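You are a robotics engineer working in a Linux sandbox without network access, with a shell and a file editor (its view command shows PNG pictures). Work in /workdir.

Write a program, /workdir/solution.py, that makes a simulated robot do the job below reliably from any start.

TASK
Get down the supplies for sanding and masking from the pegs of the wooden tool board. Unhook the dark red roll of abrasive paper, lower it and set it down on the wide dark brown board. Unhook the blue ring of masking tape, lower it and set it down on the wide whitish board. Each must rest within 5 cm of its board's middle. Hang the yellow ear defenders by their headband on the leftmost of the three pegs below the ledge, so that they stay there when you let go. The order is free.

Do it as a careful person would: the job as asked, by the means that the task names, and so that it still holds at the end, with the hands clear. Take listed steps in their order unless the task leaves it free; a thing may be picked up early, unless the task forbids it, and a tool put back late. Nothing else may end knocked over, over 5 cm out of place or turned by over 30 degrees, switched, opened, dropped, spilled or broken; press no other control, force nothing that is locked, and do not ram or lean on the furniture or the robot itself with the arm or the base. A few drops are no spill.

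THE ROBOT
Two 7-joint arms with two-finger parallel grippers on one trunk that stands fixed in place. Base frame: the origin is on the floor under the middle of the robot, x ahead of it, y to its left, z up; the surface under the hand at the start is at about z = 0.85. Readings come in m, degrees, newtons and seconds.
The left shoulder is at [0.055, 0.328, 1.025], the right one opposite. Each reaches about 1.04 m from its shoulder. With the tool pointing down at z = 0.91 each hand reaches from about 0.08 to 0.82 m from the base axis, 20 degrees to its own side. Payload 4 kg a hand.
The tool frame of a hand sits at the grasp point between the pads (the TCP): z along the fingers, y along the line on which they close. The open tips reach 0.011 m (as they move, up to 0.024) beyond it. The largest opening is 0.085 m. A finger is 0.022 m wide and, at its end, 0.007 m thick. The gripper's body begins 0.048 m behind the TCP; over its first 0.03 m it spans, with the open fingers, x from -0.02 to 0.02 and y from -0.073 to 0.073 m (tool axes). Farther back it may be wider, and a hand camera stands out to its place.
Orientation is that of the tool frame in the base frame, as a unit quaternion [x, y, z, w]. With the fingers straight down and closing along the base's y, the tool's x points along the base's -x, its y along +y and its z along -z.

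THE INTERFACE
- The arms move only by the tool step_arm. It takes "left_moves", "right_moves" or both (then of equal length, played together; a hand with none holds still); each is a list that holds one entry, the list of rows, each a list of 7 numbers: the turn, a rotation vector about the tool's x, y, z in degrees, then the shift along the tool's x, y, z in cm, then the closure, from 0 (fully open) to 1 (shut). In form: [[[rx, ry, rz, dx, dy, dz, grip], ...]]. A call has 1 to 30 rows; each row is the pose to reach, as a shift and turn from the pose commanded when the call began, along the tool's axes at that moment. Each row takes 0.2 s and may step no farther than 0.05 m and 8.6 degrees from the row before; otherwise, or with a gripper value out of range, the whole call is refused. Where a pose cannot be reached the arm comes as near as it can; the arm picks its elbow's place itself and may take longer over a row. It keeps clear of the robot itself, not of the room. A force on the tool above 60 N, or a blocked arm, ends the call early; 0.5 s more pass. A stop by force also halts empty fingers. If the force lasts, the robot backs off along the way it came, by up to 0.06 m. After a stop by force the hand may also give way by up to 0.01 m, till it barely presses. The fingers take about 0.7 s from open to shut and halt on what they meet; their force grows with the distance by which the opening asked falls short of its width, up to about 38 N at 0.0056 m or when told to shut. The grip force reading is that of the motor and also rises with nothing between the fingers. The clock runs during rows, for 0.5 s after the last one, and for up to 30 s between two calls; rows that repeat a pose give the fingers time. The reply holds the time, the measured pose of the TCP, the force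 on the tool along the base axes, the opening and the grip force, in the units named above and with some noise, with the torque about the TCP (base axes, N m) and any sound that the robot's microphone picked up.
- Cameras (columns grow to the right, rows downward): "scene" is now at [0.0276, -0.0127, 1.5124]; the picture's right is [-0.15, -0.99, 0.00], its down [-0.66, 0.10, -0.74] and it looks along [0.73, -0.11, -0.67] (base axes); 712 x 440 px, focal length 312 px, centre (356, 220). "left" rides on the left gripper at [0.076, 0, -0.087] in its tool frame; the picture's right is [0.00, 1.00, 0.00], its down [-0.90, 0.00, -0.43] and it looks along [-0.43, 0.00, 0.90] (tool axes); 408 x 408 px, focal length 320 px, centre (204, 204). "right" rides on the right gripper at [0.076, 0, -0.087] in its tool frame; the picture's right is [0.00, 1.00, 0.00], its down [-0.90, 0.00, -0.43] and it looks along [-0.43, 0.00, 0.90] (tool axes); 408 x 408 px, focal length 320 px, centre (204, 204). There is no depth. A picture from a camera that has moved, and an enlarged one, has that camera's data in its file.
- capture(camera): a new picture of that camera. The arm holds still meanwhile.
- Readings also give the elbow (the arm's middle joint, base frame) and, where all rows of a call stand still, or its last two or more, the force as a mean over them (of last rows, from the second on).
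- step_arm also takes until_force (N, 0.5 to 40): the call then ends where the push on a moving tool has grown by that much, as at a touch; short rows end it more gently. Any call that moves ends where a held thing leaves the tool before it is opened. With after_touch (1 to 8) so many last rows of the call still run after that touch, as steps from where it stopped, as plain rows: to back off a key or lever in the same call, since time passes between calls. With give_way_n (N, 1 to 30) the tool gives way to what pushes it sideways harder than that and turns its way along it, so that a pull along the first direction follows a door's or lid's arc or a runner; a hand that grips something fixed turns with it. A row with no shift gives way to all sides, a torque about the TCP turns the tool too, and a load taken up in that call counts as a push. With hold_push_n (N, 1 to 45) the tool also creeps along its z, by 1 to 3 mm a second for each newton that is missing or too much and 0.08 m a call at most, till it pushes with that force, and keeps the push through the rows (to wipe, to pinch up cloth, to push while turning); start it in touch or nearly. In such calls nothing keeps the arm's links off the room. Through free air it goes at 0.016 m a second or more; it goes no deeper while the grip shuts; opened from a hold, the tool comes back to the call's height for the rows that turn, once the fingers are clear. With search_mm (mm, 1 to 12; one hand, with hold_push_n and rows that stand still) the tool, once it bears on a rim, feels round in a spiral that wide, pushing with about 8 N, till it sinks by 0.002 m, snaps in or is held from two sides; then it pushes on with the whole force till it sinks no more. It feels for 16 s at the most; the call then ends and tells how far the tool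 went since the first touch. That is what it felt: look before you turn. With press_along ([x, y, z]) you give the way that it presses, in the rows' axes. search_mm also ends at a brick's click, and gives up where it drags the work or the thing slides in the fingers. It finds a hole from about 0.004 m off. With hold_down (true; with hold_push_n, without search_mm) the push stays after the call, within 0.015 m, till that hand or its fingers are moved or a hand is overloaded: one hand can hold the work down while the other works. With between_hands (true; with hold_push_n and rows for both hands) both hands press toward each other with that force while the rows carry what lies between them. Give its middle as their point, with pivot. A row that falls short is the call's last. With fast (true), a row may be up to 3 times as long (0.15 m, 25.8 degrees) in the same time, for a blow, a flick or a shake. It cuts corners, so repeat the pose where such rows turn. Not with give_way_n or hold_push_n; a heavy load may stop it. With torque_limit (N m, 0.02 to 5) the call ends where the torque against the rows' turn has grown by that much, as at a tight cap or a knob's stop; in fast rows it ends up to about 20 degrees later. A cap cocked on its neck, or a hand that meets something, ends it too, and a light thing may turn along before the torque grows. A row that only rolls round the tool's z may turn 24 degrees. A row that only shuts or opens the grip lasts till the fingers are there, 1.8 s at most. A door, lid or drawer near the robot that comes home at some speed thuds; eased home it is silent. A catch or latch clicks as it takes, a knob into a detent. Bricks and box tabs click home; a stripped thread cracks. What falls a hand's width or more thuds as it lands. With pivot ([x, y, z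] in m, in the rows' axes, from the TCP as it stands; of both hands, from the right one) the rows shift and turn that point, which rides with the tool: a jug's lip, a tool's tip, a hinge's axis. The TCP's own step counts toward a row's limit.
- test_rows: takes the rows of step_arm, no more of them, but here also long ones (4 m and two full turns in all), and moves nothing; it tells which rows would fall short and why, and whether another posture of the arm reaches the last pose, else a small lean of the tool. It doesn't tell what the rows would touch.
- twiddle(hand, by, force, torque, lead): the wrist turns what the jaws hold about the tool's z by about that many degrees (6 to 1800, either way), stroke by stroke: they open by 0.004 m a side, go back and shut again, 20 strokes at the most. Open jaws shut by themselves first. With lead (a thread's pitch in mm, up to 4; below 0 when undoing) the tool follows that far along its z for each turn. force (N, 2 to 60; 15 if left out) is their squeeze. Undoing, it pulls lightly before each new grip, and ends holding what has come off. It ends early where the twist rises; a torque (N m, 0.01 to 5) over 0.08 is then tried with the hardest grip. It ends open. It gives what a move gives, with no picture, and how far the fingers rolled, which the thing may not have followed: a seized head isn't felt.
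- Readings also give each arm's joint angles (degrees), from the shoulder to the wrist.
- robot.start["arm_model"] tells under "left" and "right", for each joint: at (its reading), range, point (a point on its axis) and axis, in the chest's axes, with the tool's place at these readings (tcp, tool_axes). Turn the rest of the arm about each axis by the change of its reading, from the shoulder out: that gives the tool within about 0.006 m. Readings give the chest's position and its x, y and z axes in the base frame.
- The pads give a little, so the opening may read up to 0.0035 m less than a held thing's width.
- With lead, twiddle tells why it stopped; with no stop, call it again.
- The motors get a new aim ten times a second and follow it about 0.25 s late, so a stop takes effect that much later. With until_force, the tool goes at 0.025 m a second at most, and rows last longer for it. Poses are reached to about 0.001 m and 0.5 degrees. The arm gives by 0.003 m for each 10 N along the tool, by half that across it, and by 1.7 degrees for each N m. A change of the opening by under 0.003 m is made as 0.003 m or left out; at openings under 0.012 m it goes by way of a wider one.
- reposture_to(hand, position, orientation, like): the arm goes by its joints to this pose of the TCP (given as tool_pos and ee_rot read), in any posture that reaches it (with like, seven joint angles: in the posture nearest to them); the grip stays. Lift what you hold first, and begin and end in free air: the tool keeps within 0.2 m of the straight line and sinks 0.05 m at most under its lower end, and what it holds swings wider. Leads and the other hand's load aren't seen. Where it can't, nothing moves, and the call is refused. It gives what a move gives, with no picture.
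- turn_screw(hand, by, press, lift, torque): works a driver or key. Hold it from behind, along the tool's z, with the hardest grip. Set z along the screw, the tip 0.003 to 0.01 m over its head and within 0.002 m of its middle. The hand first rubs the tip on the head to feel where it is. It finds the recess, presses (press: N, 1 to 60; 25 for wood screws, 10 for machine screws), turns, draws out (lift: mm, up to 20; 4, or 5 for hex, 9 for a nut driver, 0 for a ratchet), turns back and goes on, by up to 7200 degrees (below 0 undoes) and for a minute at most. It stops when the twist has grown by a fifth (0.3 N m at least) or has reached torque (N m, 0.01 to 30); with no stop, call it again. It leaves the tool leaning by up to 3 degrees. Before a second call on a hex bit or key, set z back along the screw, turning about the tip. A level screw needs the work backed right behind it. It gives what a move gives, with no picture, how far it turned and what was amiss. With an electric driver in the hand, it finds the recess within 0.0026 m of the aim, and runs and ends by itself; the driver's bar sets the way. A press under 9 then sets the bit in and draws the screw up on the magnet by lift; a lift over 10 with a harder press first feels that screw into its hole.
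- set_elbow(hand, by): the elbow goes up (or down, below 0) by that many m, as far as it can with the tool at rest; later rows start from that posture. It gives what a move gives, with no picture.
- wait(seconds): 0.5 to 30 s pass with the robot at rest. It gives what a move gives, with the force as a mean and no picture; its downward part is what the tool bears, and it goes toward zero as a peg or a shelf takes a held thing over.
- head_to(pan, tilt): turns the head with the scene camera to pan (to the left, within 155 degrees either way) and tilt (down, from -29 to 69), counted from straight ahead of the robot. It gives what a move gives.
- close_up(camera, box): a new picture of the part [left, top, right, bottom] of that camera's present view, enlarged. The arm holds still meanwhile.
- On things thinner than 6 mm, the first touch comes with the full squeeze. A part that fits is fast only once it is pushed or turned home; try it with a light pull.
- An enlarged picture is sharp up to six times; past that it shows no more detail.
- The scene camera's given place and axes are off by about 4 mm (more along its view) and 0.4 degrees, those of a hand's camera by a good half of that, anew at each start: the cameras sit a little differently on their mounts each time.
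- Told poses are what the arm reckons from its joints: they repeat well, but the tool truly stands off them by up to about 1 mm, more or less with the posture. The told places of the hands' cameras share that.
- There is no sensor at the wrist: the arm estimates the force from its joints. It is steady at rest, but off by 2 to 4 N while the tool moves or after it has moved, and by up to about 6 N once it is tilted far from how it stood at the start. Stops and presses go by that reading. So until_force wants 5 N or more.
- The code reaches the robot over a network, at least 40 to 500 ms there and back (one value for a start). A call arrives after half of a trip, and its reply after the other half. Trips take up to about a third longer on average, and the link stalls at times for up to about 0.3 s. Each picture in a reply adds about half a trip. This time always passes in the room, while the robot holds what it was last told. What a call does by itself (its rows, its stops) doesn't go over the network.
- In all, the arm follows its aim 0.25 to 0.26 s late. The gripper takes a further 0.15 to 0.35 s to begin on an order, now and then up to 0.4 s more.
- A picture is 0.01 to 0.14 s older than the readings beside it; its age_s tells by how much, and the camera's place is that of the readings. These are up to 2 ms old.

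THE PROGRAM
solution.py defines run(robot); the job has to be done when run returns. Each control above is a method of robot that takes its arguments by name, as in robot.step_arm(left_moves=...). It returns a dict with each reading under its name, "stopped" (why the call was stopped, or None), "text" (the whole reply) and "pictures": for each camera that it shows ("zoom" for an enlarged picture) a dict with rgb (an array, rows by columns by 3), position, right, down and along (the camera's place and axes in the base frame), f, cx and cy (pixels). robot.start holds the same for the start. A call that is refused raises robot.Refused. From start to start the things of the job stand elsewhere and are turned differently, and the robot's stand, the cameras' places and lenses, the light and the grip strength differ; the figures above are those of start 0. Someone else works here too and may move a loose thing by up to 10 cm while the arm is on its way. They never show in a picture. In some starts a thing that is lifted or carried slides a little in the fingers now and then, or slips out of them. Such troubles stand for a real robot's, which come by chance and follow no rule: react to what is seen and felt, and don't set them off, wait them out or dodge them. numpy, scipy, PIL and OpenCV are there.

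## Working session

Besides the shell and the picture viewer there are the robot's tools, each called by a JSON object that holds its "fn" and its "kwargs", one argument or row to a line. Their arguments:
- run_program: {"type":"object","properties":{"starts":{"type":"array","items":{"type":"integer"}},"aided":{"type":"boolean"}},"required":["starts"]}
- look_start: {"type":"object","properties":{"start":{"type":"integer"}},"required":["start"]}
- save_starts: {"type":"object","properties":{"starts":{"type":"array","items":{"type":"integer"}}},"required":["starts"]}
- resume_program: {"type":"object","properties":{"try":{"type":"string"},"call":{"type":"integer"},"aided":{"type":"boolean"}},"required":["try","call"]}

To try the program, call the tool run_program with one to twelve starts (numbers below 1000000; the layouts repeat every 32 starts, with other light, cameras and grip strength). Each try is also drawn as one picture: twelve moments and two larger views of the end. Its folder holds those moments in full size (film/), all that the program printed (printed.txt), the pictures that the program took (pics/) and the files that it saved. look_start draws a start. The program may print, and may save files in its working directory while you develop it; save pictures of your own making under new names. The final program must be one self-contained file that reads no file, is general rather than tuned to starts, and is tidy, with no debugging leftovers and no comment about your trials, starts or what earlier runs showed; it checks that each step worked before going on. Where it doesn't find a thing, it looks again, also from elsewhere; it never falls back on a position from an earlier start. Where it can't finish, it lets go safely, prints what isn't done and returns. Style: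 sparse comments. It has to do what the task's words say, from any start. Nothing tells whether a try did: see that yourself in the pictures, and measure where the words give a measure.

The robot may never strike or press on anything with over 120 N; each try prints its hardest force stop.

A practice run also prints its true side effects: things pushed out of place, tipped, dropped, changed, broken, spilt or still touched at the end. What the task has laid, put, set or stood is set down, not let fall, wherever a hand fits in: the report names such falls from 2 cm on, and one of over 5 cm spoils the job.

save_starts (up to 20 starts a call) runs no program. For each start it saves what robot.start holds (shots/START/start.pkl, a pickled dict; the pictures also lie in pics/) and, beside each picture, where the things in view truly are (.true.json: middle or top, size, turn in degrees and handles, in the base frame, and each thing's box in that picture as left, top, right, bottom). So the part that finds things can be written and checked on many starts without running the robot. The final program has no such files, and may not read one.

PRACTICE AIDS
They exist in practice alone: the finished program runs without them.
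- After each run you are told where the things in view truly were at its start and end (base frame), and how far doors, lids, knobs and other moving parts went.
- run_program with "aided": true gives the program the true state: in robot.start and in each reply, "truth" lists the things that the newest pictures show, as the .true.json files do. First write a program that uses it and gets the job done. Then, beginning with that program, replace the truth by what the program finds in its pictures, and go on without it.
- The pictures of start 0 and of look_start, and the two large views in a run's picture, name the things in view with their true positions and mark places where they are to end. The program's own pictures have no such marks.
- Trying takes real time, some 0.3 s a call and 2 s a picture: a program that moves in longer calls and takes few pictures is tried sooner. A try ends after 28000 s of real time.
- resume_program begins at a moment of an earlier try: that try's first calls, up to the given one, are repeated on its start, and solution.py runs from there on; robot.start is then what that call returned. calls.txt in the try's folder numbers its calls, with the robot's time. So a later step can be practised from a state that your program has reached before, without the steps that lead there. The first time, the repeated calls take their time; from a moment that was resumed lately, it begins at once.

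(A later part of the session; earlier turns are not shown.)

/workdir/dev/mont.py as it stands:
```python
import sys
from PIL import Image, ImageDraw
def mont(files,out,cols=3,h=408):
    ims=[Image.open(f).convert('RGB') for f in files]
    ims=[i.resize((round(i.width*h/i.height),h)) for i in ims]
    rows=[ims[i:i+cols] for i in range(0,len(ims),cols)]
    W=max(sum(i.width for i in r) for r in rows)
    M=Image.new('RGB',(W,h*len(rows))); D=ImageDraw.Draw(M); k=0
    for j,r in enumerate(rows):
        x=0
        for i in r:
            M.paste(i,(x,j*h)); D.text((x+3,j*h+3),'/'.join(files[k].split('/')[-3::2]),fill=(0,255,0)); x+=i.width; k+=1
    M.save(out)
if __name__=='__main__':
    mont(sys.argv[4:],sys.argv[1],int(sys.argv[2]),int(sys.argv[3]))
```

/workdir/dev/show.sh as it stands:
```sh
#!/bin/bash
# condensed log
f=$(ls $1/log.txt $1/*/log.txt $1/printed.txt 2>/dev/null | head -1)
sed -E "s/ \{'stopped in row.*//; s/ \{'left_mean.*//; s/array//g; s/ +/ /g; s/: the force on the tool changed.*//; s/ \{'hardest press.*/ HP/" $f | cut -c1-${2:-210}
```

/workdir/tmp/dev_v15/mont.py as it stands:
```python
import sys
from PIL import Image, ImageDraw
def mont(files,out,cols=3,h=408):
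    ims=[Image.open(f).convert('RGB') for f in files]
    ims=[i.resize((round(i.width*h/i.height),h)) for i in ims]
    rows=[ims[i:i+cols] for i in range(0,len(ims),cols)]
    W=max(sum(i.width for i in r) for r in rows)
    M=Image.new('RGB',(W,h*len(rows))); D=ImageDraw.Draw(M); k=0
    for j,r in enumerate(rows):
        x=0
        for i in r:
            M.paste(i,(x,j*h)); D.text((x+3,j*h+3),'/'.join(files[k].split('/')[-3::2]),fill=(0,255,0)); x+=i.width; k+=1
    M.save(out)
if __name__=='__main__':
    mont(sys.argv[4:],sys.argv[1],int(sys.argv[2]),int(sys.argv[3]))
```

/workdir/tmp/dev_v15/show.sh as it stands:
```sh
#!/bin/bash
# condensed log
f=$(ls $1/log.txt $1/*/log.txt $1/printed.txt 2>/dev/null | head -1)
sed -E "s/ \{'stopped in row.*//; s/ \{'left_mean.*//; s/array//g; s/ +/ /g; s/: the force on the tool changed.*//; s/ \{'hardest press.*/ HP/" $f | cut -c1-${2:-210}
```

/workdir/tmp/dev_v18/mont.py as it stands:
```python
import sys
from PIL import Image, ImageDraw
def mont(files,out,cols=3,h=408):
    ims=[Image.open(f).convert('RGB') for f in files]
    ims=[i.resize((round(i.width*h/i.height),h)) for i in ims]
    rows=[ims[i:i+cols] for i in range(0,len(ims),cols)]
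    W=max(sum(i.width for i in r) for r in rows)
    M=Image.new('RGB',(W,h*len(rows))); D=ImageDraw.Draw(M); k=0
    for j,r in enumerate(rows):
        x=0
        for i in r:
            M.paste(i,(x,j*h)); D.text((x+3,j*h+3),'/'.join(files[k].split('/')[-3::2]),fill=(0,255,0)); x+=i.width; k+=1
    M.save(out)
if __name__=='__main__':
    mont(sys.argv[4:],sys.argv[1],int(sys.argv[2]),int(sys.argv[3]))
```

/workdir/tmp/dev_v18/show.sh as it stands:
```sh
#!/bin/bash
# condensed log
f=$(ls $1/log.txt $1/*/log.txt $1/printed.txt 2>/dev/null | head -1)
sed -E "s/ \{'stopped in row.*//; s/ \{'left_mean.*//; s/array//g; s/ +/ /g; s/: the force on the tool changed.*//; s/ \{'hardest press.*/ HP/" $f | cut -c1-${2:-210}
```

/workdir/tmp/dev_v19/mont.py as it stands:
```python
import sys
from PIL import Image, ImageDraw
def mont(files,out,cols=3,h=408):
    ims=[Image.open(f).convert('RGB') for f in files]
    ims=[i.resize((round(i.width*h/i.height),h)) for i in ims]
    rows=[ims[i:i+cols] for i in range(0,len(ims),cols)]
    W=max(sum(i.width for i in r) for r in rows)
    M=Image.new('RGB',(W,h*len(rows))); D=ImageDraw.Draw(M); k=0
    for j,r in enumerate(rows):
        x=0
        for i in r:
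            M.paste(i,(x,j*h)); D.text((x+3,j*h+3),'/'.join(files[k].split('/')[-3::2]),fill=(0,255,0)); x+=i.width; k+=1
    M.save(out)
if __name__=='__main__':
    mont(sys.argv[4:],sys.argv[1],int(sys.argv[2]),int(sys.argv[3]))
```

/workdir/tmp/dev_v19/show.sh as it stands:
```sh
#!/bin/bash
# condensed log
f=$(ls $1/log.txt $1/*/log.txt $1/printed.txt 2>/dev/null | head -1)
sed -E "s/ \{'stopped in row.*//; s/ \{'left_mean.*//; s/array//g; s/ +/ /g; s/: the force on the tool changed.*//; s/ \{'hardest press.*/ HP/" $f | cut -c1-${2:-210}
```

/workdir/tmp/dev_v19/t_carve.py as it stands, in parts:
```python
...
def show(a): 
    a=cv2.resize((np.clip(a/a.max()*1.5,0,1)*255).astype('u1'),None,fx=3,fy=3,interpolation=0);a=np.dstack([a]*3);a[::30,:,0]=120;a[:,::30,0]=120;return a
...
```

```bash
cd /workdir; R=runs/025_start137; ls $R/film; grep -nE '^ *(11[4-9]|12[0-6])' $R/calls.txt | cut -c1-260; grep -E 'stopped in row' $R/log.txt | tail -2 | cut -c1-700; python3 dev/mont.py tmp/m.png 4 330 $R/pics/{101,103,109,113,115,126}_left.png runs/025_start140/pics/$(ls runs/025_start140/pics | grep 'left.png' | tail -2 | head -1) runs/025_start140/pics/$(ls runs/025_start140/pics | grep 'left.png' | tail -1)
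```

```text
00_0s.png
01_30s.png
02_68s.png
03_90s.png
04_116s.png
05_168s.png
06_212s.png
07_273s.png
08_330s.png
09_400s.png
10_497s.png
11_510s.png
114:114 248.2 s capture
115:115 252.6 s wait
116:116 257.8 s reposture_to
117:117 257.9 s capture
118:118 258.2 s close_up
119:119 260.9 s step_arm
120:120 268.7 s reposture_to
121:121 268.9 s capture
122:122 271.0 s step_arm
123:123 271.1 s capture
124:124 272.5 s step_arm
125:125 276.7 s reposture_to
126:126 281.4 s reposture_to
play left 18 [0.946  0.2825 1.2477] at [0.9455 0.2835 1.2494] F [1.4, 4.3, -5.7] w 0.0112 t 199.8 stopped in row 18 (left hand): the force on the tool changed by as much as was asked; the commanded pose now l {'stopped in row 18 (left hand)': "the force on the tool changed by as much as was asked; the commanded pose now lies on the row's line, as far along as the tool got"}
play left 9 [0.9425 0.2835 1.2138] at [0.9411 0.2826 1.2353] F [-1.8, 3.3, -8.5] w 0.0112 t 202.7 stopped in row 5 (left hand): the force on the tool changed by as much as was asked; the commanded pose now li {'stopped in row 5 (left hand)': "the force on the tool changed by as much as was asked; the commanded pose now lies on the row's line, as far along as the tool got"}
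```

View /workdir/tmp/m.png

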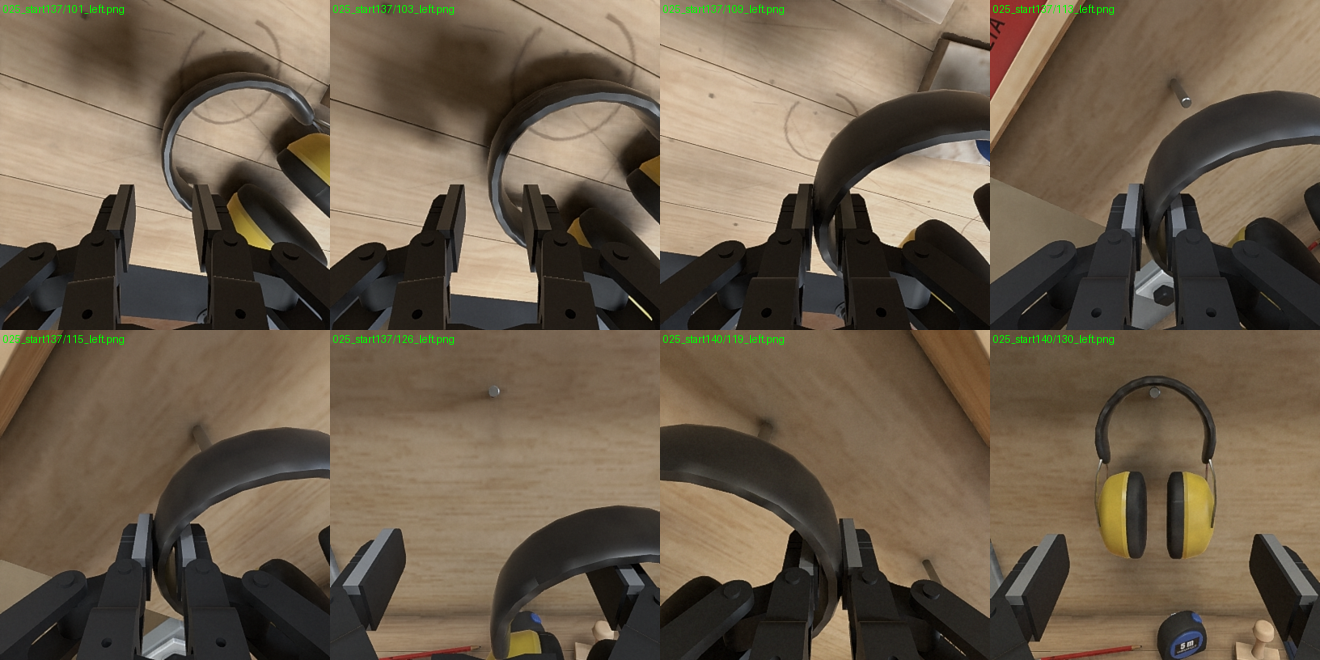

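```bash
cd /workdir; cat > dev/t_h1.py <<'EOF'
import glob,re,subprocess,sys,numpy as np
def nums(s): return [float(x) for x in re.findall(r'-?\d+\.\d*(?:e-?\d+)?|-?\d+',s)]
R=[]
for run in sorted(glob.glob('runs/0[12]*_start*')):
    if int(run[5:8])<int(sys.argv[1]): continue
    L=subprocess.run(['dev/show.sh',run,'200'],capture_output=True,text=True).stdout.splitlines()
    I=[i for i,l in enumerate(L) if l.startswith('on_peg')]
    if not I: continue
    i=I[0]; A=[j for j in range(i) if L[j].startswith('aim')]
    if not A: continue
    a=A[-1]; aim=nums(L[a]); P=[l for l in L[a:i] if l.startswith('play')]
    g=next(j for j in range(a,i) if L[j].startswith('grip'))
    P=[nums(l.split(' w ')[0])[1:]+['stopped' in l] for l in L[a:g] if l.startswith('play')]
    fw=P[1]; low=P[-1]; top=[p for p in P if p[2]>low[2]+.02][-1]
    tip=nums([l for l in L[:i] if l.startswith('tip')][-1])
    R.append((low[5]-low[2],run[5:],aim[1],aim[2],aim[4],fw[0]-fw[3],fw[9],low[9],len(P),*(np.array(low[6:9])-top[6:9]),low[5]-tip[2],nums(L[i])[0],nums(L[i])[1]))
for r in sorted(R): print('short %.4f %-13s pitch %2d yaw %3d gap %.3f fw %.4f %d %d n%d dF %5.1f %5.1f %5.1f z %.4f | crown %.4f %.4f'%r)
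EOF
python3 dev/t_h1.py 21
```

```text
short 0.0123 024_start64   pitch  8 yaw -18 gap 0.011 fw 0.0010 0 1 n4 dF   1.3   0.5   4.3 z -0.0030 | crown -0.0103 0.0013
short 0.0124 023_start109  pitch  2 yaw  -6 gap 0.029 fw -0.0004 0 1 n4 dF   0.7  -0.5   0.9 z -0.0069 | crown 0.0059 -0.0024
short 0.0125 025_start78   pitch  2 yaw  -6 gap 0.019 fw -0.0006 0 1 n4 dF  -0.5  -1.0   2.3 z -0.0037 | crown 0.0045 0.0032
short 0.0132 021_start73   pitch  0 yaw   0 gap 0.025 fw 0.0002 0 1 n4 dF   1.8  -2.3   2.9 z -0.0094 | crown -0.0012 0.0060
short 0.0132 022_start82   pitch  0 yaw  -6 gap 0.022 fw 0.0004 0 1 n4 dF   0.9  -0.1   3.5 z -0.0061 | crown 0.0001 0.0059
short 0.0133 024_start112  pitch  0 yaw   0 gap 0.021 fw 0.0009 0 1 n4 dF   2.0  -0.5   1.5 z -0.0043 | crown 0.0017 -0.0002
short 0.0135 021_start64   pitch  0 yaw  -6 gap 0.029 fw 0.0006 0 1 n4 dF  -1.5   0.2   2.9 z -0.0097 | crown 0.0029 0.0062
short 0.0135 022_start100  pitch  0 yaw   0 gap 0.016 fw 0.0012 0 1 n4 dF   1.4   1.4   4.5 z -0.0027 | crown 0.0018 0.0059
short 0.0138 022_start78   pitch  2 yaw   0 gap 0.026 fw 0.0000 0 1 n4 dF   0.2  -2.0   4.9 z -0.0086 | crown -0.0089 -0.0030
short 0.0139 021_start70   pitch  2 yaw  -6 gap 0.020 fw 0.0000 0 1 n4 dF  -1.7   0.7   4.0 z -0.0045 | crown 0.0057 -0.0003
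short 0.0140 021_start72   pitch  0 yaw   6 gap 0.023 fw -0.0002 0 1 n4 dF  -1.5   1.4   3.2 z -0.0068 | crown 0.0007 -0.0042
short 0.0140 022_start96   pitch  2 yaw  -6 gap 0.015 fw 0.0042 1 1 n4 dF  -0.2   0.1   3.6 z -0.0076 | crown -0.0017 0.0057
short 0.0140 024_start130  pitch  2 yaw   0 gap 0.024 fw 0.0000 0 1 n4 dF  -0.2  -0.1   1.7 z -0.0039 | crown 0.0005 0.0015
short 0.0141 025_start134  pitch  0 yaw -12 gap 0.020 fw 0.0091 1 1 n4 dF   0.2   1.3   4.0 z -0.0044 | crown 0.0030 0.0039
short 0.0142 021_start71   pitch  0 yaw   0 gap 0.022 fw 0.0001 0 1 n4 dF   0.8  -0.5   2.6 z -0.0053 | crown -0.0000 0.0017
short 0.0142 024_start113  pitch  0 yaw   6 gap 0.019 fw 0.0061 1 1 n4 dF  -0.5   0.0   2.6 z -0.0072 | crown 0.0022 0.0048
short 0.0143 024_start111  pitch  0 yaw   0 gap 0.024 fw 0.0009 0 1 n4 dF  -0.1   0.9   1.7 z -0.0045 | crown -0.0019 -0.0002
short 0.0144 024_start128  pitch  0 yaw  -6 gap 0.021 fw -0.0003 0 1 n4 dF   0.6   0.3   1.1 z -0.0043 | crown 0.0045 -0.0024
short 0.0145 025_start81   pitch  0 yaw   6 gap 0.017 fw -0.0005 0 1 n4 dF   0.9   0.4   1.9 z -0.0029 | crown -0.0005 -0.0031
short 0.0146 021_start65   pitch  0 yaw   0 gap 0.019 fw 0.0004 0 1 n4 dF  -0.8   0.2   1.4 z -0.0033 | crown -0.0032 0.0045
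short 0.0147 024_start110  pitch  2 yaw   0 gap 0.028 fw 0.0006 0 1 n4 dF   0.1   1.2   3.1 z -0.0077 | crown 0.0020 0.0001
short 0.0148 025_start136  pitch  0 yaw   6 gap 0.025 fw 0.0002 0 1 n4 dF  -0.9   0.7   3.2 z -0.0080 | crown 0.0025 -0.0056
short 0.0149 023_start108  pitch  0 yaw   0 gap 0.029 fw 0.0005 0 1 n4 dF  -0.6   0.1   2.0 z -0.0050 | crown -0.0015 -0.0016
short 0.0150 024_start82   pitch  0 yaw  -6 gap 0.023 fw 0.0008 0 1 n4 dF   1.0  -0.2   3.5 z -0.0043 | crown -0.0022 0.0049
short 0.0150 025_start135  pitch  0 yaw  -6 gap 0.023 fw -0.0001 0 1 n4 dF   0.0   0.4   3.7 z -0.0052 | crown 0.0076 0.0057
short 0.0150 023_start102  pitch  0 yaw -12 gap 0.024 fw 0.0001 0 1 n4 dF  -0.7   0.3   3.3 z -0.0062 | crown -0.0036 0.0015
short 0.0151 023_start98   pitch  0 yaw   0 gap 0.027 fw 0.0001 0 1 n4 dF  -0.1   0.6   2.5 z -0.0051 | crown -0.0031 -0.0053
short 0.0151 023_start99   pitch  0 yaw   6 gap 0.021 fw -0.0004 0 1 n4 dF  -1.8   1.2   3.7 z -0.0049 | crown 0.0058 -0.0041
short 0.0151 025_start139  pitch  2 yaw  -6 gap 0.025 fw 0.0041 1 1 n4 dF  -1.9   0.0   4.1 z -0.0080 | crown 0.0081 -0.0004
short 0.0152 025_start138  pitch  4 yaw  -6 gap 0.015 fw 0.0048 1 1 n4 dF  -0.3  -2.1   4.2 z -0.0088 | crown -0.0078 -0.0004
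short 0.0153 024_start131  pitch  0 yaw   6 gap 0.022 fw 0.0005 0 1 n4 dF   0.1  -0.4   2.6 z -0.0047 | crown 0.0025 -0.0017
short 0.0153 024_start115  pitch  2 yaw  -6 gap 0.028 fw 0.0003 0 1 n4 dF  -2.1   0.4   3.4 z -0.0066 | crown 0.0027 -0.0015
short 0.0154 022_start79   pitch  0 yaw   0 gap 0.024 fw -0.0007 0 1 n4 dF  -1.4  -1.6   3.3 z -0.0052 | crown -0.0002 -0.0021
short 0.0155 022_start81   pitch  0 yaw   6 gap 0.025 fw 0.0001 0 1 n4 dF  -0.5  -0.4   1.4 z -0.0056 | crown -0.0075 -0.0097
short 0.0155 023_start97   pitch  0 yaw  -6 gap 0.025 fw -0.0002 0 1 n4 dF  -0.5   0.6   2.3 z -0.0069 | crown 0.0040 0.0015
short 0.0155 023_start105  pitch  0 yaw   0 gap 0.023 fw -0.0003 0 1 n4 dF   0.3  -0.1   3.5 z -0.0059 | crown -0.0004 0.0046
short 0.0155 025_start140  pitch  6 yaw   0 gap 0.015 fw 0.0092 1 1 n4 dF  -0.7   0.8   2.0 z -0.0101 | crown -0.0198 0.0001
short 0.0155 025_start141  pitch  2 yaw  -6 gap 0.024 fw 0.0003 0 1 n4 dF  -0.3   0.6   3.4 z -0.0085 | crown 0.0064 -0.0035
short 0.0159 021_start68   pitch  2 yaw   6 gap 0.030 fw 0.0002 0 1 n4 dF  -1.5  -1.3  -0.1 z -0.0160 | crown 0.0019 -0.0007
short 0.0159 021_start75   pitch  0 yaw  -6 gap 0.027 fw -0.0008 0 1 n4 dF  -0.8   0.5   2.7 z -0.0047 | crown 0.0069 0.0023
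short 0.0160 021_start74   pitch  2 yaw  -6 gap 0.016 fw 0.0066 1 1 n4 dF  -1.4  -0.2   1.8 z -0.0071 | crown 0.0000 0.0034
short 0.0160 022_start114  pitch  0 yaw  -6 gap 0.023 fw 0.0000 0 1 n4 dF   0.6  -0.7   3.1 z -0.0060 | crown 0.0043 -0.0018
short 0.0161 024_start129  pitch  2 yaw   0 gap 0.034 fw -0.0002 0 1 n4 dF  -0.3   2.2   0.9 z -0.0053 | crown -0.0018 -0.0012
short 0.0162 022_start99   pitch  0 yaw   6 gap 0.023 fw -0.0001 0 1 n4 dF   1.4  -0.6   2.6 z -0.0047 | crown 0.0039 -0.0033
short 0.0163 022_start77   pitch  0 yaw   0 gap 0.021 fw -0.0006 0 1 n4 dF   1.3   1.0   3.2 z -0.0048 | crown 0.0004 0.0025
short 0.0164 021_start66   pitch  2 yaw   0 gap 0.019 fw 0.0058 1 1 n4 dF  -1.3  -0.6   3.3 z -0.0034 | crown 0.0015 0.0073
short 0.0165 022_start76   pitch  0 yaw   0 gap 0.022 fw -0.0004 0 1 n4 dF  -0.9   3.5   4.1 z -0.0051 | crown 0.0014 0.0014
short 0.0166 023_start101  pitch  0 yaw   0 gap 0.024 fw -0.0006 0 1 n4 dF   1.6   0.5   0.3 z -0.0043 | crown -0.0032 -0.0042
short 0.0166 023_start106  pitch  0 yaw  -6 gap 0.026 fw 0.0006 0 1 n4 dF  -0.6   0.4   3.5 z -0.0050 | crown 0.0080 0.0041
short 0.0166 024_start108  pitch  0 yaw   0 gap 0.026 fw 0.0003 0 1 n4 dF  -0.5  -0.1   3.0 z -0.0052 | crown 0.0023 -0.0029
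short 0.0167 023_start107  pitch  0 yaw  -6 gap 0.025 fw -0.0002 0 1 n4 dF  -2.4   0.8   2.2 z -0.0051 | crown 0.0033 -0.0014
short 0.0171 025_start133  pitch  0 yaw   6 gap 0.024 fw 0.0002 0 1 n4 dF   0.4   0.3   2.5 z -0.0054 | crown 0.0021 0.0019
short 0.0171 022_start83   pitch  0 yaw  -6 gap 0.026 fw -0.0004 0 1 n4 dF  -0.6   0.9   2.0 z -0.0041 | crown 0.0021 -0.0030
short 0.0171 023_start103  pitch  0 yaw  -6 gap 0.029 fw 0.0009 0 1 n4 dF   0.1   0.4   1.4 z -0.0070 | crown 0.0104 0.0018
short 0.0172 021_start67   pitch  0 yaw   6 gap 0.025 fw -0.0006 0 1 n4 dF  -0.6  -0.5   2.1 z -0.0036 | crown 0.0035 0.0031
short 0.0172 021_start69   pitch  0 yaw   6 gap 0.027 fw -0.0002 0 1 n4 dF   0.0   1.9   1.5 z -0.0066 | crown 0.0037 0.0005
short 0.0172 023_start104  pitch  0 yaw   6 gap 0.020 fw -0.0003 0 1 n4 dF   0.0   0.9   2.2 z -0.0035 | crown 0.0029 0.0031
short 0.0172 025_start132  pitch  0 yaw   6 gap 0.027 fw 0.0106 1 1 n4 dF  -0.2   0.4   3.2 z -0.0053 | crown -0.0026 0.0065
short 0.0179 022_start80   pitch  0 yaw   0 gap 0.022 fw 0.0030 1 1 n4 dF  -1.3   1.3   1.4 z -0.0031 | crown 0.0045 -0.0034
short 0.0215 025_start137  pitch  4 yaw  -6 gap 0.015 fw 0.0005 1 1 n4 dF  -3.9   0.0   0.1 z 0.0040 | crown 0.0736 -0.1191
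```

```bash
cd /workdir && wc -l dev/*.py && cat dev/70_job.py
```

```text
    80 dev/00_head.py
   122 dev/10_view.py
   152 dev/20_ring.py
   211 dev/30_ear.py
    80 dev/40_board.py
    78 dev/50_arm.py
   232 dev/60_body.py
   462 dev/70_job.py
   102 dev/aided.py
    34 dev/base.py
     6 dev/dbg.py
    38 dev/exp1.py
    12 dev/exp2.py
    15 dev/exp3.py
    29 dev/exp4.py
     8 dev/exp5.py
    22 dev/exp6.py
    62 dev/kin.py
    15 dev/mont.py
    12 dev/t_b1.py
    27 dev/t_b2.py
    12 dev/t_b3.py
    16 dev/t_b4.py
    20 dev/t_b5.py
    25 dev/t_b6.py
    16 dev/t_b7.py
    14 dev/t_b8.py
    30 dev/t_cal.py
    25 dev/t_carve.py
    18 dev/t_d1.py
    45 dev/t_d2.py
    25 dev/t_feat.py
    24 dev/t_feat2.py
    35 dev/t_find.py
    17 dev/t_h1.py
     9 dev/t_m1.py
     6 dev/t_m2.py
    24 dev/t_m3.py
    25 dev/t_m4.py
    11 dev/t_m5.py
     8 dev/t_m6.py
    50 dev/t_plan.py
    13 dev/t_ring.py
    14 dev/util.py
    16 dev/util2.py
    26 dev/util3.py
  2323 total


# ---------------------------------------------------------------- the job

class Job(Body):
    """Each step looks first, moves only what is out of place, and tells whether it moved anything."""

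    def __init__(self, robot):
        super().__init__(robot)
        self.head = self.home = tuple(robot.start['head pan, tilt'])
        self.overview = None
        self.held = None
        self.cargo = None
        self.upset = False
        self.laid = set()
        self.first_seen = None
        self.troubles = Counter()
        self.failed_grasps = []

    # ---- looking

    def views(self):
        """The usual view of the bench first, then other head poses, then the hand cameras."""
        for hand in HANDS:
            self.park(hand)
        for pan, tilt in ((0, 0), (28, 0), (-28, 0), (0, 22)):
            head = self.home[0] + pan, min(self.home[1] + tilt, 68)
            if head != self.head:
                self.call('head_to', pan=head[0], tilt=head[1])
                self.head, self.overview = head, None
            if head != self.home:
                yield self.look('scene')
                continue
            self.overview = self.overview or self.look('scene')
            yield self.overview
        if self.peg is None:
            return
        for hand, sides in (('left', (0.1, -0.2)), ('right', (-0.45, -0.75))):
            for side, (ahead, slope) in product(sides, ((-0.5, 0), (-0.28, 0.8))):
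                try:
                    self.go(hand, self.peg + [ahead, side, -0.05], frame(slope * X - Z, -Y))
                except Trouble:
                    continue
                yield self.look(hand)
            self.park(hand)

    def search(self, name, find):
        for view in self.views():
            found = find(view)
            if found is not None:
                return found
        raise Trouble(f'the {name} cannot be found')

    def spot_ring(self, ring, view):
        if view.camera in HANDS:
            finds = [find_ring(ring, view)]
        else:
            finds = []
            for _, centre, _ in ring_candidates(ring, view)[:3]:
                zoom = self.zoom(view, centre, 2 * ring.outer)
                finds.append(zoom and find_ring(ring, zoom, centre))
                if finds[-1] and finds[-1][1] > 0.85:
                    break
        return max(filter(None, finds), key=lambda find: find[1], default=[None])[0]

    def locate_pegs(self):
        """The leftmost peg, from the rings that hang on two of the three and from the bare one."""
        tips = []
        for ring in (TAPE, ROLL):
            try:
                centre = self.search(ring.name, lambda view: self.spot_ring(ring, view))[0]
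            except Trouble:
                continue
            if centre[2] > BENCH + 0.2:
                tips.append(centre + Z * (ring.inner - PEG_RADIUS))
        if not tips:
            raise Trouble('the pegs cannot be found')
        right, left = (pick(tips, key=lambda tip: tip[1]) for pick in (min, max))
        self.peg = np.array([min(tip[0] for tip in tips), *left[1:]])
        step, view = Y * (left[1] - right[1]), next(self.views())
        if len(tips) == 2 and not self.bare_peg(view, right - step) and self.bare_peg(view, left + step):
            self.peg = self.peg + step
        log('peg', self.peg)  #D

    def bare_peg(self, view, near):
        zoom = self.zoom(view, near, 0.08)
        log('bare', near, zoom and find_peg([zoom], near, (0.01, 0.03, 0.03)))  #D
        return zoom is not None and find_peg([zoom], near, (0.01, 0.03, 0.03))[1] > 0.1

    def measure_peg(self, hand):
        self.grip(hand, 0.085)
        views = []
        for side in np.array([0.055, -0.055]) * np.sign(self.pose(hand)[0][1] - self.peg[1]):
            self.reach(hand, self.peg + [-0.12, side, -0.02], frame(X, -Y))
            views.append(self.look(hand))
        tip, clarity = find_peg(views, self.peg - X * 0.02, (0.04, 0.02, 0.02))
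        log('tip', tip, clarity, 'was', self.peg)  #D
        self.slide(hand, self.pose(hand)[0] - X * 0.05)
        if clarity < 0.06:
            raise Trouble('the leftmost peg is not seen bare')
        self.peg = tip

    # ---- taking hold and letting go

    def make_room(self, hand):
        self.overview = None
        self.park(HANDS[1 - HANDS.index(hand)])

    def choose(self, options, hands, view, own):
        """The easiest of the (cost, pose, grasp, gap, goal poses) options, as a plan for one hand."""
        crowd = view.clutter * (1 - cv2.dilate(own, np.ones((9, 9))))
        best = np.inf, None
        for (cost, pose, grasp, gap, goals), hand in product(options, hands):
            p, R = placed(pose, grasp)
            arm = self.arms[hand]
            cost += 0.7 * arm.effort(p, R) + 0.3 * (arm.effort(p - R[:, 2] * 0.16, R) + arm.effort(p + Z * 0.07, R))
            cost += 6 * sum(apart((p, R), failed) < 0.03 for failed in self.failed_grasps)
            if cost >= best[0]:
                continue
            cost += min(min(arm.effort(*placed(goal, grasp)) for goal in goals), 12)
            if p[2] < BENCH + 0.2:
                balls = p + HAND_BALLS[2:, :3] @ R.T
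                room = np.minimum(balls[:, 2] - BENCH, self.peg[0] + 0.07 - balls[:, 0]) - HAND_BALLS[2:, 3]
                fingers = np.array(list(product((-0.012, 0, 0.012), np.linspace(-1, 1, 7) * (gap / 2 + 0.022), [0.02])))
                cost += 200 * max(0.01 - room.min(), 0) + 3 * view.sample(crowd, p + fingers @ R.T)[0].mean()
            if cost < best[0]:
                best = cost, Plan(hand, pose, grasp, gap)
        if best[1] is None:
            raise Trouble('it is out of reach')
        log('plan', round(best[0], 2), best[1].hand, *placed(best[1].pose, best[1].grasp)[1].T[1:])  #D
        return best[1]

    def take(self, plan, replan, track):
        """Close in on a thing in stages, looking again at each, and shut the fingers on it."""
        hand, guess, stage, stages, views = plan.hand, plan.pose, 0, (0.15, 0.08, 0.04), []
        self.make_room(hand)
        for _ in range(12):
            p, R = placed(plan.pose, plan.grasp)
            self.reach(hand, p - R[:, 2] * stages[stage], R)
            views = views[-3:] + [self.look(hand)]
            pose = track(views, guess)
            guess = pose or guess
            if pose is not None and apart(pose, plan.pose) < 0.022:
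                plan, stage = plan._replace(pose=pose), stage + 1
                if stage == len(stages):
                    break
                if stage == 1:
                    self.grip(hand, plan.gap + 0.02)
            elif stage:
                stage = 0  # a close view is too narrow to tell where a thing has gone
            elif pose is None:
                raise Trouble('it is no longer where it was')
            else:
                plan = replan(pose, [hand], views[-1])
        else:
            raise Trouble('it does not keep still')
        p, R = placed(plan.pose, plan.grasp)
        self.slide(hand, p - R[:, 2] * 0.036, R)
        self.failed_grasps.append((p, R))
        if self.feel(hand, p, R, 7, 0.006) > 0.006:
            raise Trouble('something is in the way of the fingers')
        if not max(plan.gap - 0.015, 0.002) < self.grip(hand, 0) < plan.gap + 0.014:
            self.grip(hand, plan.gap + 0.02)
            raise Trouble('the fingers did not get a proper hold')
        self.failed_grasps.pop()
        self.held = placed(inverse(self.pose(hand)), plan.pose)
        return plan

    def carry(self, hand, cargo):
        self.cargo = cargo
        self.load[hand] = np.column_stack([self.held[0] + cargo.balls[:, :3] @ self.held[1].T, cargo.balls[:, 3]])

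    def see_held(self, hand):
        view = self.look(hand)
        self.held = self.cargo.refit(view, self.pose(hand), self.held)
        self.carry(hand, self.cargo)
        return view

    def lift(self, hand):
        """Raise a thing clear of its neighbours and draw it in from the bench's edge or from the wall."""
        p, R = self.pose(hand)
        inward = X * np.clip(0.5 - p[0], -0.08, 0.08)
        if self.play(hand, [(p + Z * 0.13 * s + inward * max(2 * s - 1, 0), R) for s in np.linspace(0, 1, 13)[1:]]):
            raise Trouble('it cannot be lifted')

    def tool_for(self, pose, shift=0):
        return placed((pose[0] + shift, pose[1]), inverse(self.held))

    def let_go(self, hand, way, wider):
        self.load[hand] = None
        self.laid.add(self.cargo.name)
        self.grip(hand, self.width(hand) + wider)
        self.slide(hand, self.pose(hand)[0] + way * 0.06, step=0.008)

    def draw_back(self, hand):
        """Get clear of the pegs or of the things on the bench."""
        p, R = self.pose(hand)
        if self.peg is not None and p[2] > BENCH + 0.25 and p[0] > self.peg[0] - 0.12:
            self.slide(hand, np.array([self.peg[0] - 0.14, *p[1:]]), step=0.01)
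        elif p[2] < BENCH + 0.12:
            self.slide(hand, p - R[:, 2] * 0.04, step=0.008)
            self.slide(hand, self.pose(hand)[0] + Z * (BENCH + 0.13 - p[2]), step=0.012)

    def put_aside(self, hand):
        """Set what the hand holds down on a place that is known to be free for it."""
        def cost(pose):
            p, R = self.tool_for(pose, Z * 0.13)
            return self.arms[hand].effort(p, R) + Rot.from_matrix(self.pose(hand)[1].T @ R).magnitude()

        self.see_held(hand)
        pose = min(self.cargo.resting, key=cost)
        log('aside', pose[0], pose[1][:, 1])  #D
        self.reach(hand, *self.tool_for(pose, Z * 0.13))
        self.see_held(hand)
        self.slide(hand, *self.tool_for(pose, Z * 0.07))
        self.feel(hand, *self.tool_for(pose, -Z * 0.025), 6, 0.035)
        self.let_go(hand, -self.pose(hand)[1][:, 2], 0.034)

    def recover(self):
        """After a trouble, get both hands clear, empty and open."""
        if not self.upset:
            return
        self.overview = None
        for hand in HANDS:
            self.draw_back(hand)
            if self.load[hand] is not None:
                self.put_aside(hand)
                self.draw_back(hand)
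            if self.width(hand) < 0.08:
                self.grip(hand, 0.085)
        self.upset = False
        self.call('wait', seconds=2)

    # ---- rings

    def ring_options(self, ring, pose, place):
        centre, axes = pose
        above = place[0] + Z * 0.12
        goals = [ring_flat(ring, above, side * place[1]) for side in (1, -1)]
        if centre[2] > BENCH + 0.2:
            for side, roll in ((-1, 0), (1, 180)):
                yield (0, (centre, frame(axes[:, 2], side * Y)), *ring_grasp(ring, 0, roll), goals)
            return
        goals += [ring_flat(ring, above, side * np.cross(Z, place[1])) for side in (1, -1)]
        for face, way, lean, roll in product((0, 180), range(0, 360, 30), (0, 18, -18, 35, -35), (0, 180)):
            turned = centre, axes @ turn(Y, face) @ turn(Z, way)
            grasp, gap = ring_grasp(ring, lean, roll)
            down = angle(placed(turned, grasp)[1][:, 2], -Z)
            if down < 62:
                yield (lean / 22) ** 2 + (down / 60) ** 2, turned, grasp, gap, goals

    def lay_ring(self, hand, ring, place):
        """Bring the ring over its board, which is watched on the way down, and set it there."""
        def moved(seen):
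            return seen is None or np.linalg.norm(seen[0] - place[0]) > 0.025

        heights, stage, way = (0.13, 0.07), 0, None
        for _ in range(8):
            if way is None:
                ways = [(turn(Z, a) @ place[1], a) for a in (0, 180, 90, 270, 45, 135, 225, 315)]
                way = min(ways, key=lambda w: 1.5 * abs(np.sin(np.radians(w[1]))) + self.arms[hand].effort(
                    *self.tool_for(ring_flat(ring, place[0], w[0]), Z * heights[0])))[0]
            self.reach(hand, *self.tool_for(ring_flat(ring, place[0], way), Z * heights[stage]))
            view = self.see_held(hand)
            seen = find_board(ring.board, [view], place)
            if moved(seen):
                seen = find_board(ring.board, [view, self.look('scene')], place)
            if seen is None:
                raise Trouble(f'the {ring.board.name} is no longer where it was')
            elsewhere, place = moved(seen), seen
            if elsewhere:
                self.draw_back(hand)
                stage, way = 0, None
            elif stage == 0:
                stage = 1
            else:
                goal = ring_flat(ring, place[0], way)
                self.slide(hand, *self.tool_for(goal, Z * 0.025))
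                if 0.002 < self.feel(hand, *self.tool_for(goal, -Z * 0.013), 6, 0.024) < 0.028:
                    self.let_go(hand, -self.pose(hand)[1][:, 2], 0.018)
                    return place
                self.draw_back(hand)
                stage, way = 0, None
        raise Trouble(f'it cannot be set down on the {ring.board.name}')

    def ring_in_place(self, ring, place):
        """Look from close above whether the ring lies flat in the middle of its board."""
        def cost(option):
            hand, p, R = option
            return self.arms[hand].effort(p, R) + 8 * apart(self.pose(hand), (p, R))

        facing = [frame(slope * X - Z, turn(Z, a) @ place[1]) for a in range(0, 360, 90) for slope in (0, 0.35)]
        hand, p, R = min(((h, place[0] - R[:, 2] * 0.17, R) for h in HANDS for R in facing), key=cost)
        self.make_room(hand)
        self.reach(hand, p, R)
        self.grip(hand, 0.085)
        view = self.look(hand)
        found = find_ring(ring, view, place[0])
        place = find_board(ring.board, [view], place) or find_board(ring.board, [view, self.look('scene')], place)
        return bool(place and found and ring_on(ring, found[0], place, 0.03))

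    def bring_down(self, ring):
        place = self.search(ring.board.name, lambda view: find_board(ring.board, [view]))
        pose, view = self.search(ring.name, lambda view: (seen := self.spot_ring(ring, view)) and (seen, view))
        if ring.name in self.laid and (ring_on(ring, pose, place, 0.025) or self.ring_in_place(ring, place)):
            return False
        self.laid.discard(ring.name)

        def replan(pose, hands, view):
            return self.choose(self.ring_options(ring, pose, place), hands, view, view.mask(ring.colour))

        hand, (centre, _), _, _ = self.take(replan(pose, HANDS, view), replan, partial(track_ring, ring))
        resting = [ring_flat(ring, place[0], turn(Z, a) @ place[1]) for a in range(0, 360, 45)]
        self.carry(hand, Cargo(ring.name, np.array([[0, 0, 0, ring.outer]]), resting, partial(fit_held_ring, ring)))
        if centre[2] > BENCH + 0.2:
            p = self.pose(hand)[0]
            if abs(centre[1] - self.peg[1]) < 0.06:
                self.peg = centre + Z * (ring.inner - PEG_RADIUS)
            self.slide(hand, p + Z * 0.009, step=0.004)
            if self.feel(hand, p + [-0.075, 0, 0.016], None, 12, 0.01) > 0.01:
                raise Trouble('it does not come off its peg')
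            self.slide(hand, p + [-0.14, 0, 0.01])
        else:
            self.lift(hand)
        place = self.lay_ring(hand, ring, place)
        if not self.ring_in_place(ring, place):
            raise Trouble(f'it does not lie in the middle of the {ring.board.name}')
        return True

    # ---- ear defenders

    def places_for(self, pose):
        """Where they can be put back: as they lay, or flat in their first place if they stood on one cup."""
        if side_of(pose):
            return [swung(tipped(self.first_seen), yaw) for yaw in range(0, 360, 30)]
        return [swung(pose, yaw) for yaw in (0, 15, -15)]

    def band_options(self, pose):
        if side_of(pose):
            turned = pose[0], pose[1] @ turn(Y, 90 - 90 * side_of(pose))
            for lean, roll in product((0, 25, -25), (0, 180)):
                yield abs(lean) / 15, turned, edge_grasp(lean, roll), 2 * BAND_HALF_WIDTH, self.places_for(pose)
            return
        for face, degrees, lean in product((0, 180), (40, -40, 55, -55), (0, 20, -20)):
            turned, grasp = (pose[0], pose[1] @ turn(Y, face)), band_grasp(degrees, lean)
            down = angle(placed(turned, grasp)[1][:, 2], -Z)
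            sagged = placed(hanging(self.peg), placed(band_grasp(degrees, lean - 6), inverse(grasp)))
            if down < 80:
                yield (abs(degrees) - 40) / 15 + abs(lean) / 2 + (down / 60) ** 2, turned, grasp, 0.01, [sagged]

    def aim_band(self, hand):
        """See how they sit in the fingers now, and find a pose on the peg that keeps the hand under the ledge."""
        self.see_held(hand)
        options = []
        for pitch, yaw, drawn in product(range(0, 15, 2), range(-24, 25, 6), (0, 0.009)):
            goal, depth = hanging_askew(self.peg, pitch, yaw, drawn)
            p, R = self.tool_for(goal, Z * 0.022)
            beyond = np.maximum(self.peg + LEDGE_EDGE - p - HAND_BALLS[:, :3] @ R.T, 0)
            gap = (np.hypot(beyond[:, 0], beyond[:, 2]) - HAND_BALLS[:, 3]).min()
            if gap > 0.004 and depth > 0.014 and (effort := self.arms[hand].effort(p, R)) < 9:
                cost = effort + (pitch / 6) ** 2 + (yaw / 12) ** 2 - 200 * depth - 300 * min(gap, 0.015)
                options.append((cost, goal, depth))
                _LOG.append((cost, pitch, yaw, round(depth, 4), round(gap, 4), round(effort, 1)))  #D
        log('aim', min(_LOG[1:], default=None)); del _LOG[1:]  #D
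        if not options:
            raise Trouble('they have turned too far in the fingers')
        return min(options, key=lambda option: option[0])[1:]

    def hook(self, hand):
        """Pass the headband over the peg, lower it until the peg bears it, and let go."""
        out, over = hanging(self.peg)[1][:, 2], Z * 0.022
        goal, depth = self.aim_band(hand)
        for _ in range(3):
            for back in (0.175, 0.082):
                self.reach(hand, *self.tool_for(goal, over + out * back))
                goal, depth = self.aim_band(hand)
            self.slide(hand, *self.tool_for(goal, over + out * 0.067))
            if self.feel(hand, *self.tool_for(goal, over - out * 0.003), 8, depth - 0.01) < depth - 0.01:
                top = self.pose(hand)[0] + out * 0.003
                self.slide(hand, top)
                if 0.002 < self.feel(hand, top - Z * 0.036, None, 5, 0.022) < 0.024:
                    self.let_go(hand, out, 0.018)
                    return
                self.slide(hand, top, step=0.008)
            self.slide(hand, self.pose(hand)[0] + out * 0.077, step=0.008)
        raise Trouble('the headband does not find the peg')

    def seen_on_peg(self, hand):
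        self.make_room(hand)
        self.reach(hand, self.peg + [-0.16, 0, -0.06], frame(X, -Y))
        self.grip(hand, 0.085)
        return on_peg(self.look(hand), self.peg)

    def hang_up(self):
        view = next(self.views())
        zoom = self.zoom(view, hanging(self.peg)[0] - Z * 0.04, 0.16)
        if zoom is not None and zoom.mask('yellow').mean() > 0.01:
            nearest = min(HANDS, key=lambda hand: self.arms[hand].effort(self.peg - X * 0.16, frame(X, -Y)))
            if on_peg(zoom, self.peg) or self.seen_on_peg(nearest):
                return False
        pose, view = self.search('ear defenders', lambda view: (seen := find_defenders(view)) and (seen, view))

        def replan(pose, hands, view):
            return self.choose(self.band_options(pose), hands, view, np.minimum(draw_defenders(view, *pose), 1))

        self.first_seen = self.first_seen or pose
        plan = replan(pose, HANDS, view)
        hand = plan.hand
        self.make_room(hand)
        self.measure_peg(hand)
        pose = self.take(plan, replan, track_defenders).pose
        self.carry(hand, Cargo('ear defenders', DEFENDER_BALLS, self.places_for(pose), fit_held_band))
        self.lift(hand)
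        if side_of(pose):
            raise Trouble('they stood on one cup and have to be laid flat first')
        self.hook(hand)
        if not self.seen_on_peg(hand):
            raise Trouble('they did not stay on the peg')
        return True

    # ---- the whole

    def attempt(self, name, step):
        """Try a step until it works or has failed too often. Tells whether it is done and whether anything moved."""
        before = self.troubles[name]
        while self.troubles[name] < 7:
            try:
                self.recover()
                if self.peg is None:
                    self.locate_pegs()
                return True, step() or self.troubles[name] > before
            except (Trouble, self.robot.Refused) as trouble:
                print(f'{name}: {trouble}')
                log('TROUBLE at t', self.now['t'], name, trouble)  #D
                self.troubles[name] += 1
                self.upset = True
        return False, self.troubles[name] > before

    def finish(self):
        for _ in range(3):
            try:
                self.recover()
                for hand in HANDS:
                    self.park(hand)
                return
            except (Trouble, self.robot.Refused) as trouble:
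                print(f'clearing the hands: {trouble}')
                self.upset = True


def run(robot):
    job = Job(robot)
    steps = {f'{ring.name} onto the {ring.board.name}': partial(job.bring_down, ring) for ring in (TAPE, ROLL)}
    steps['ear defenders onto the leftmost peg'] = job.hang_up
    for _ in range(4):
        job.overview = None
        results = {name: job.attempt(name, step) for name, step in steps.items()}
        if not any(moved for _, moved in results.values()):
            break
    job.finish()
    undone = [name for name, (done, _) in results.items() if not done]
    print('Not done: ' + '; '.join(undone) if undone else 'All done.')
```

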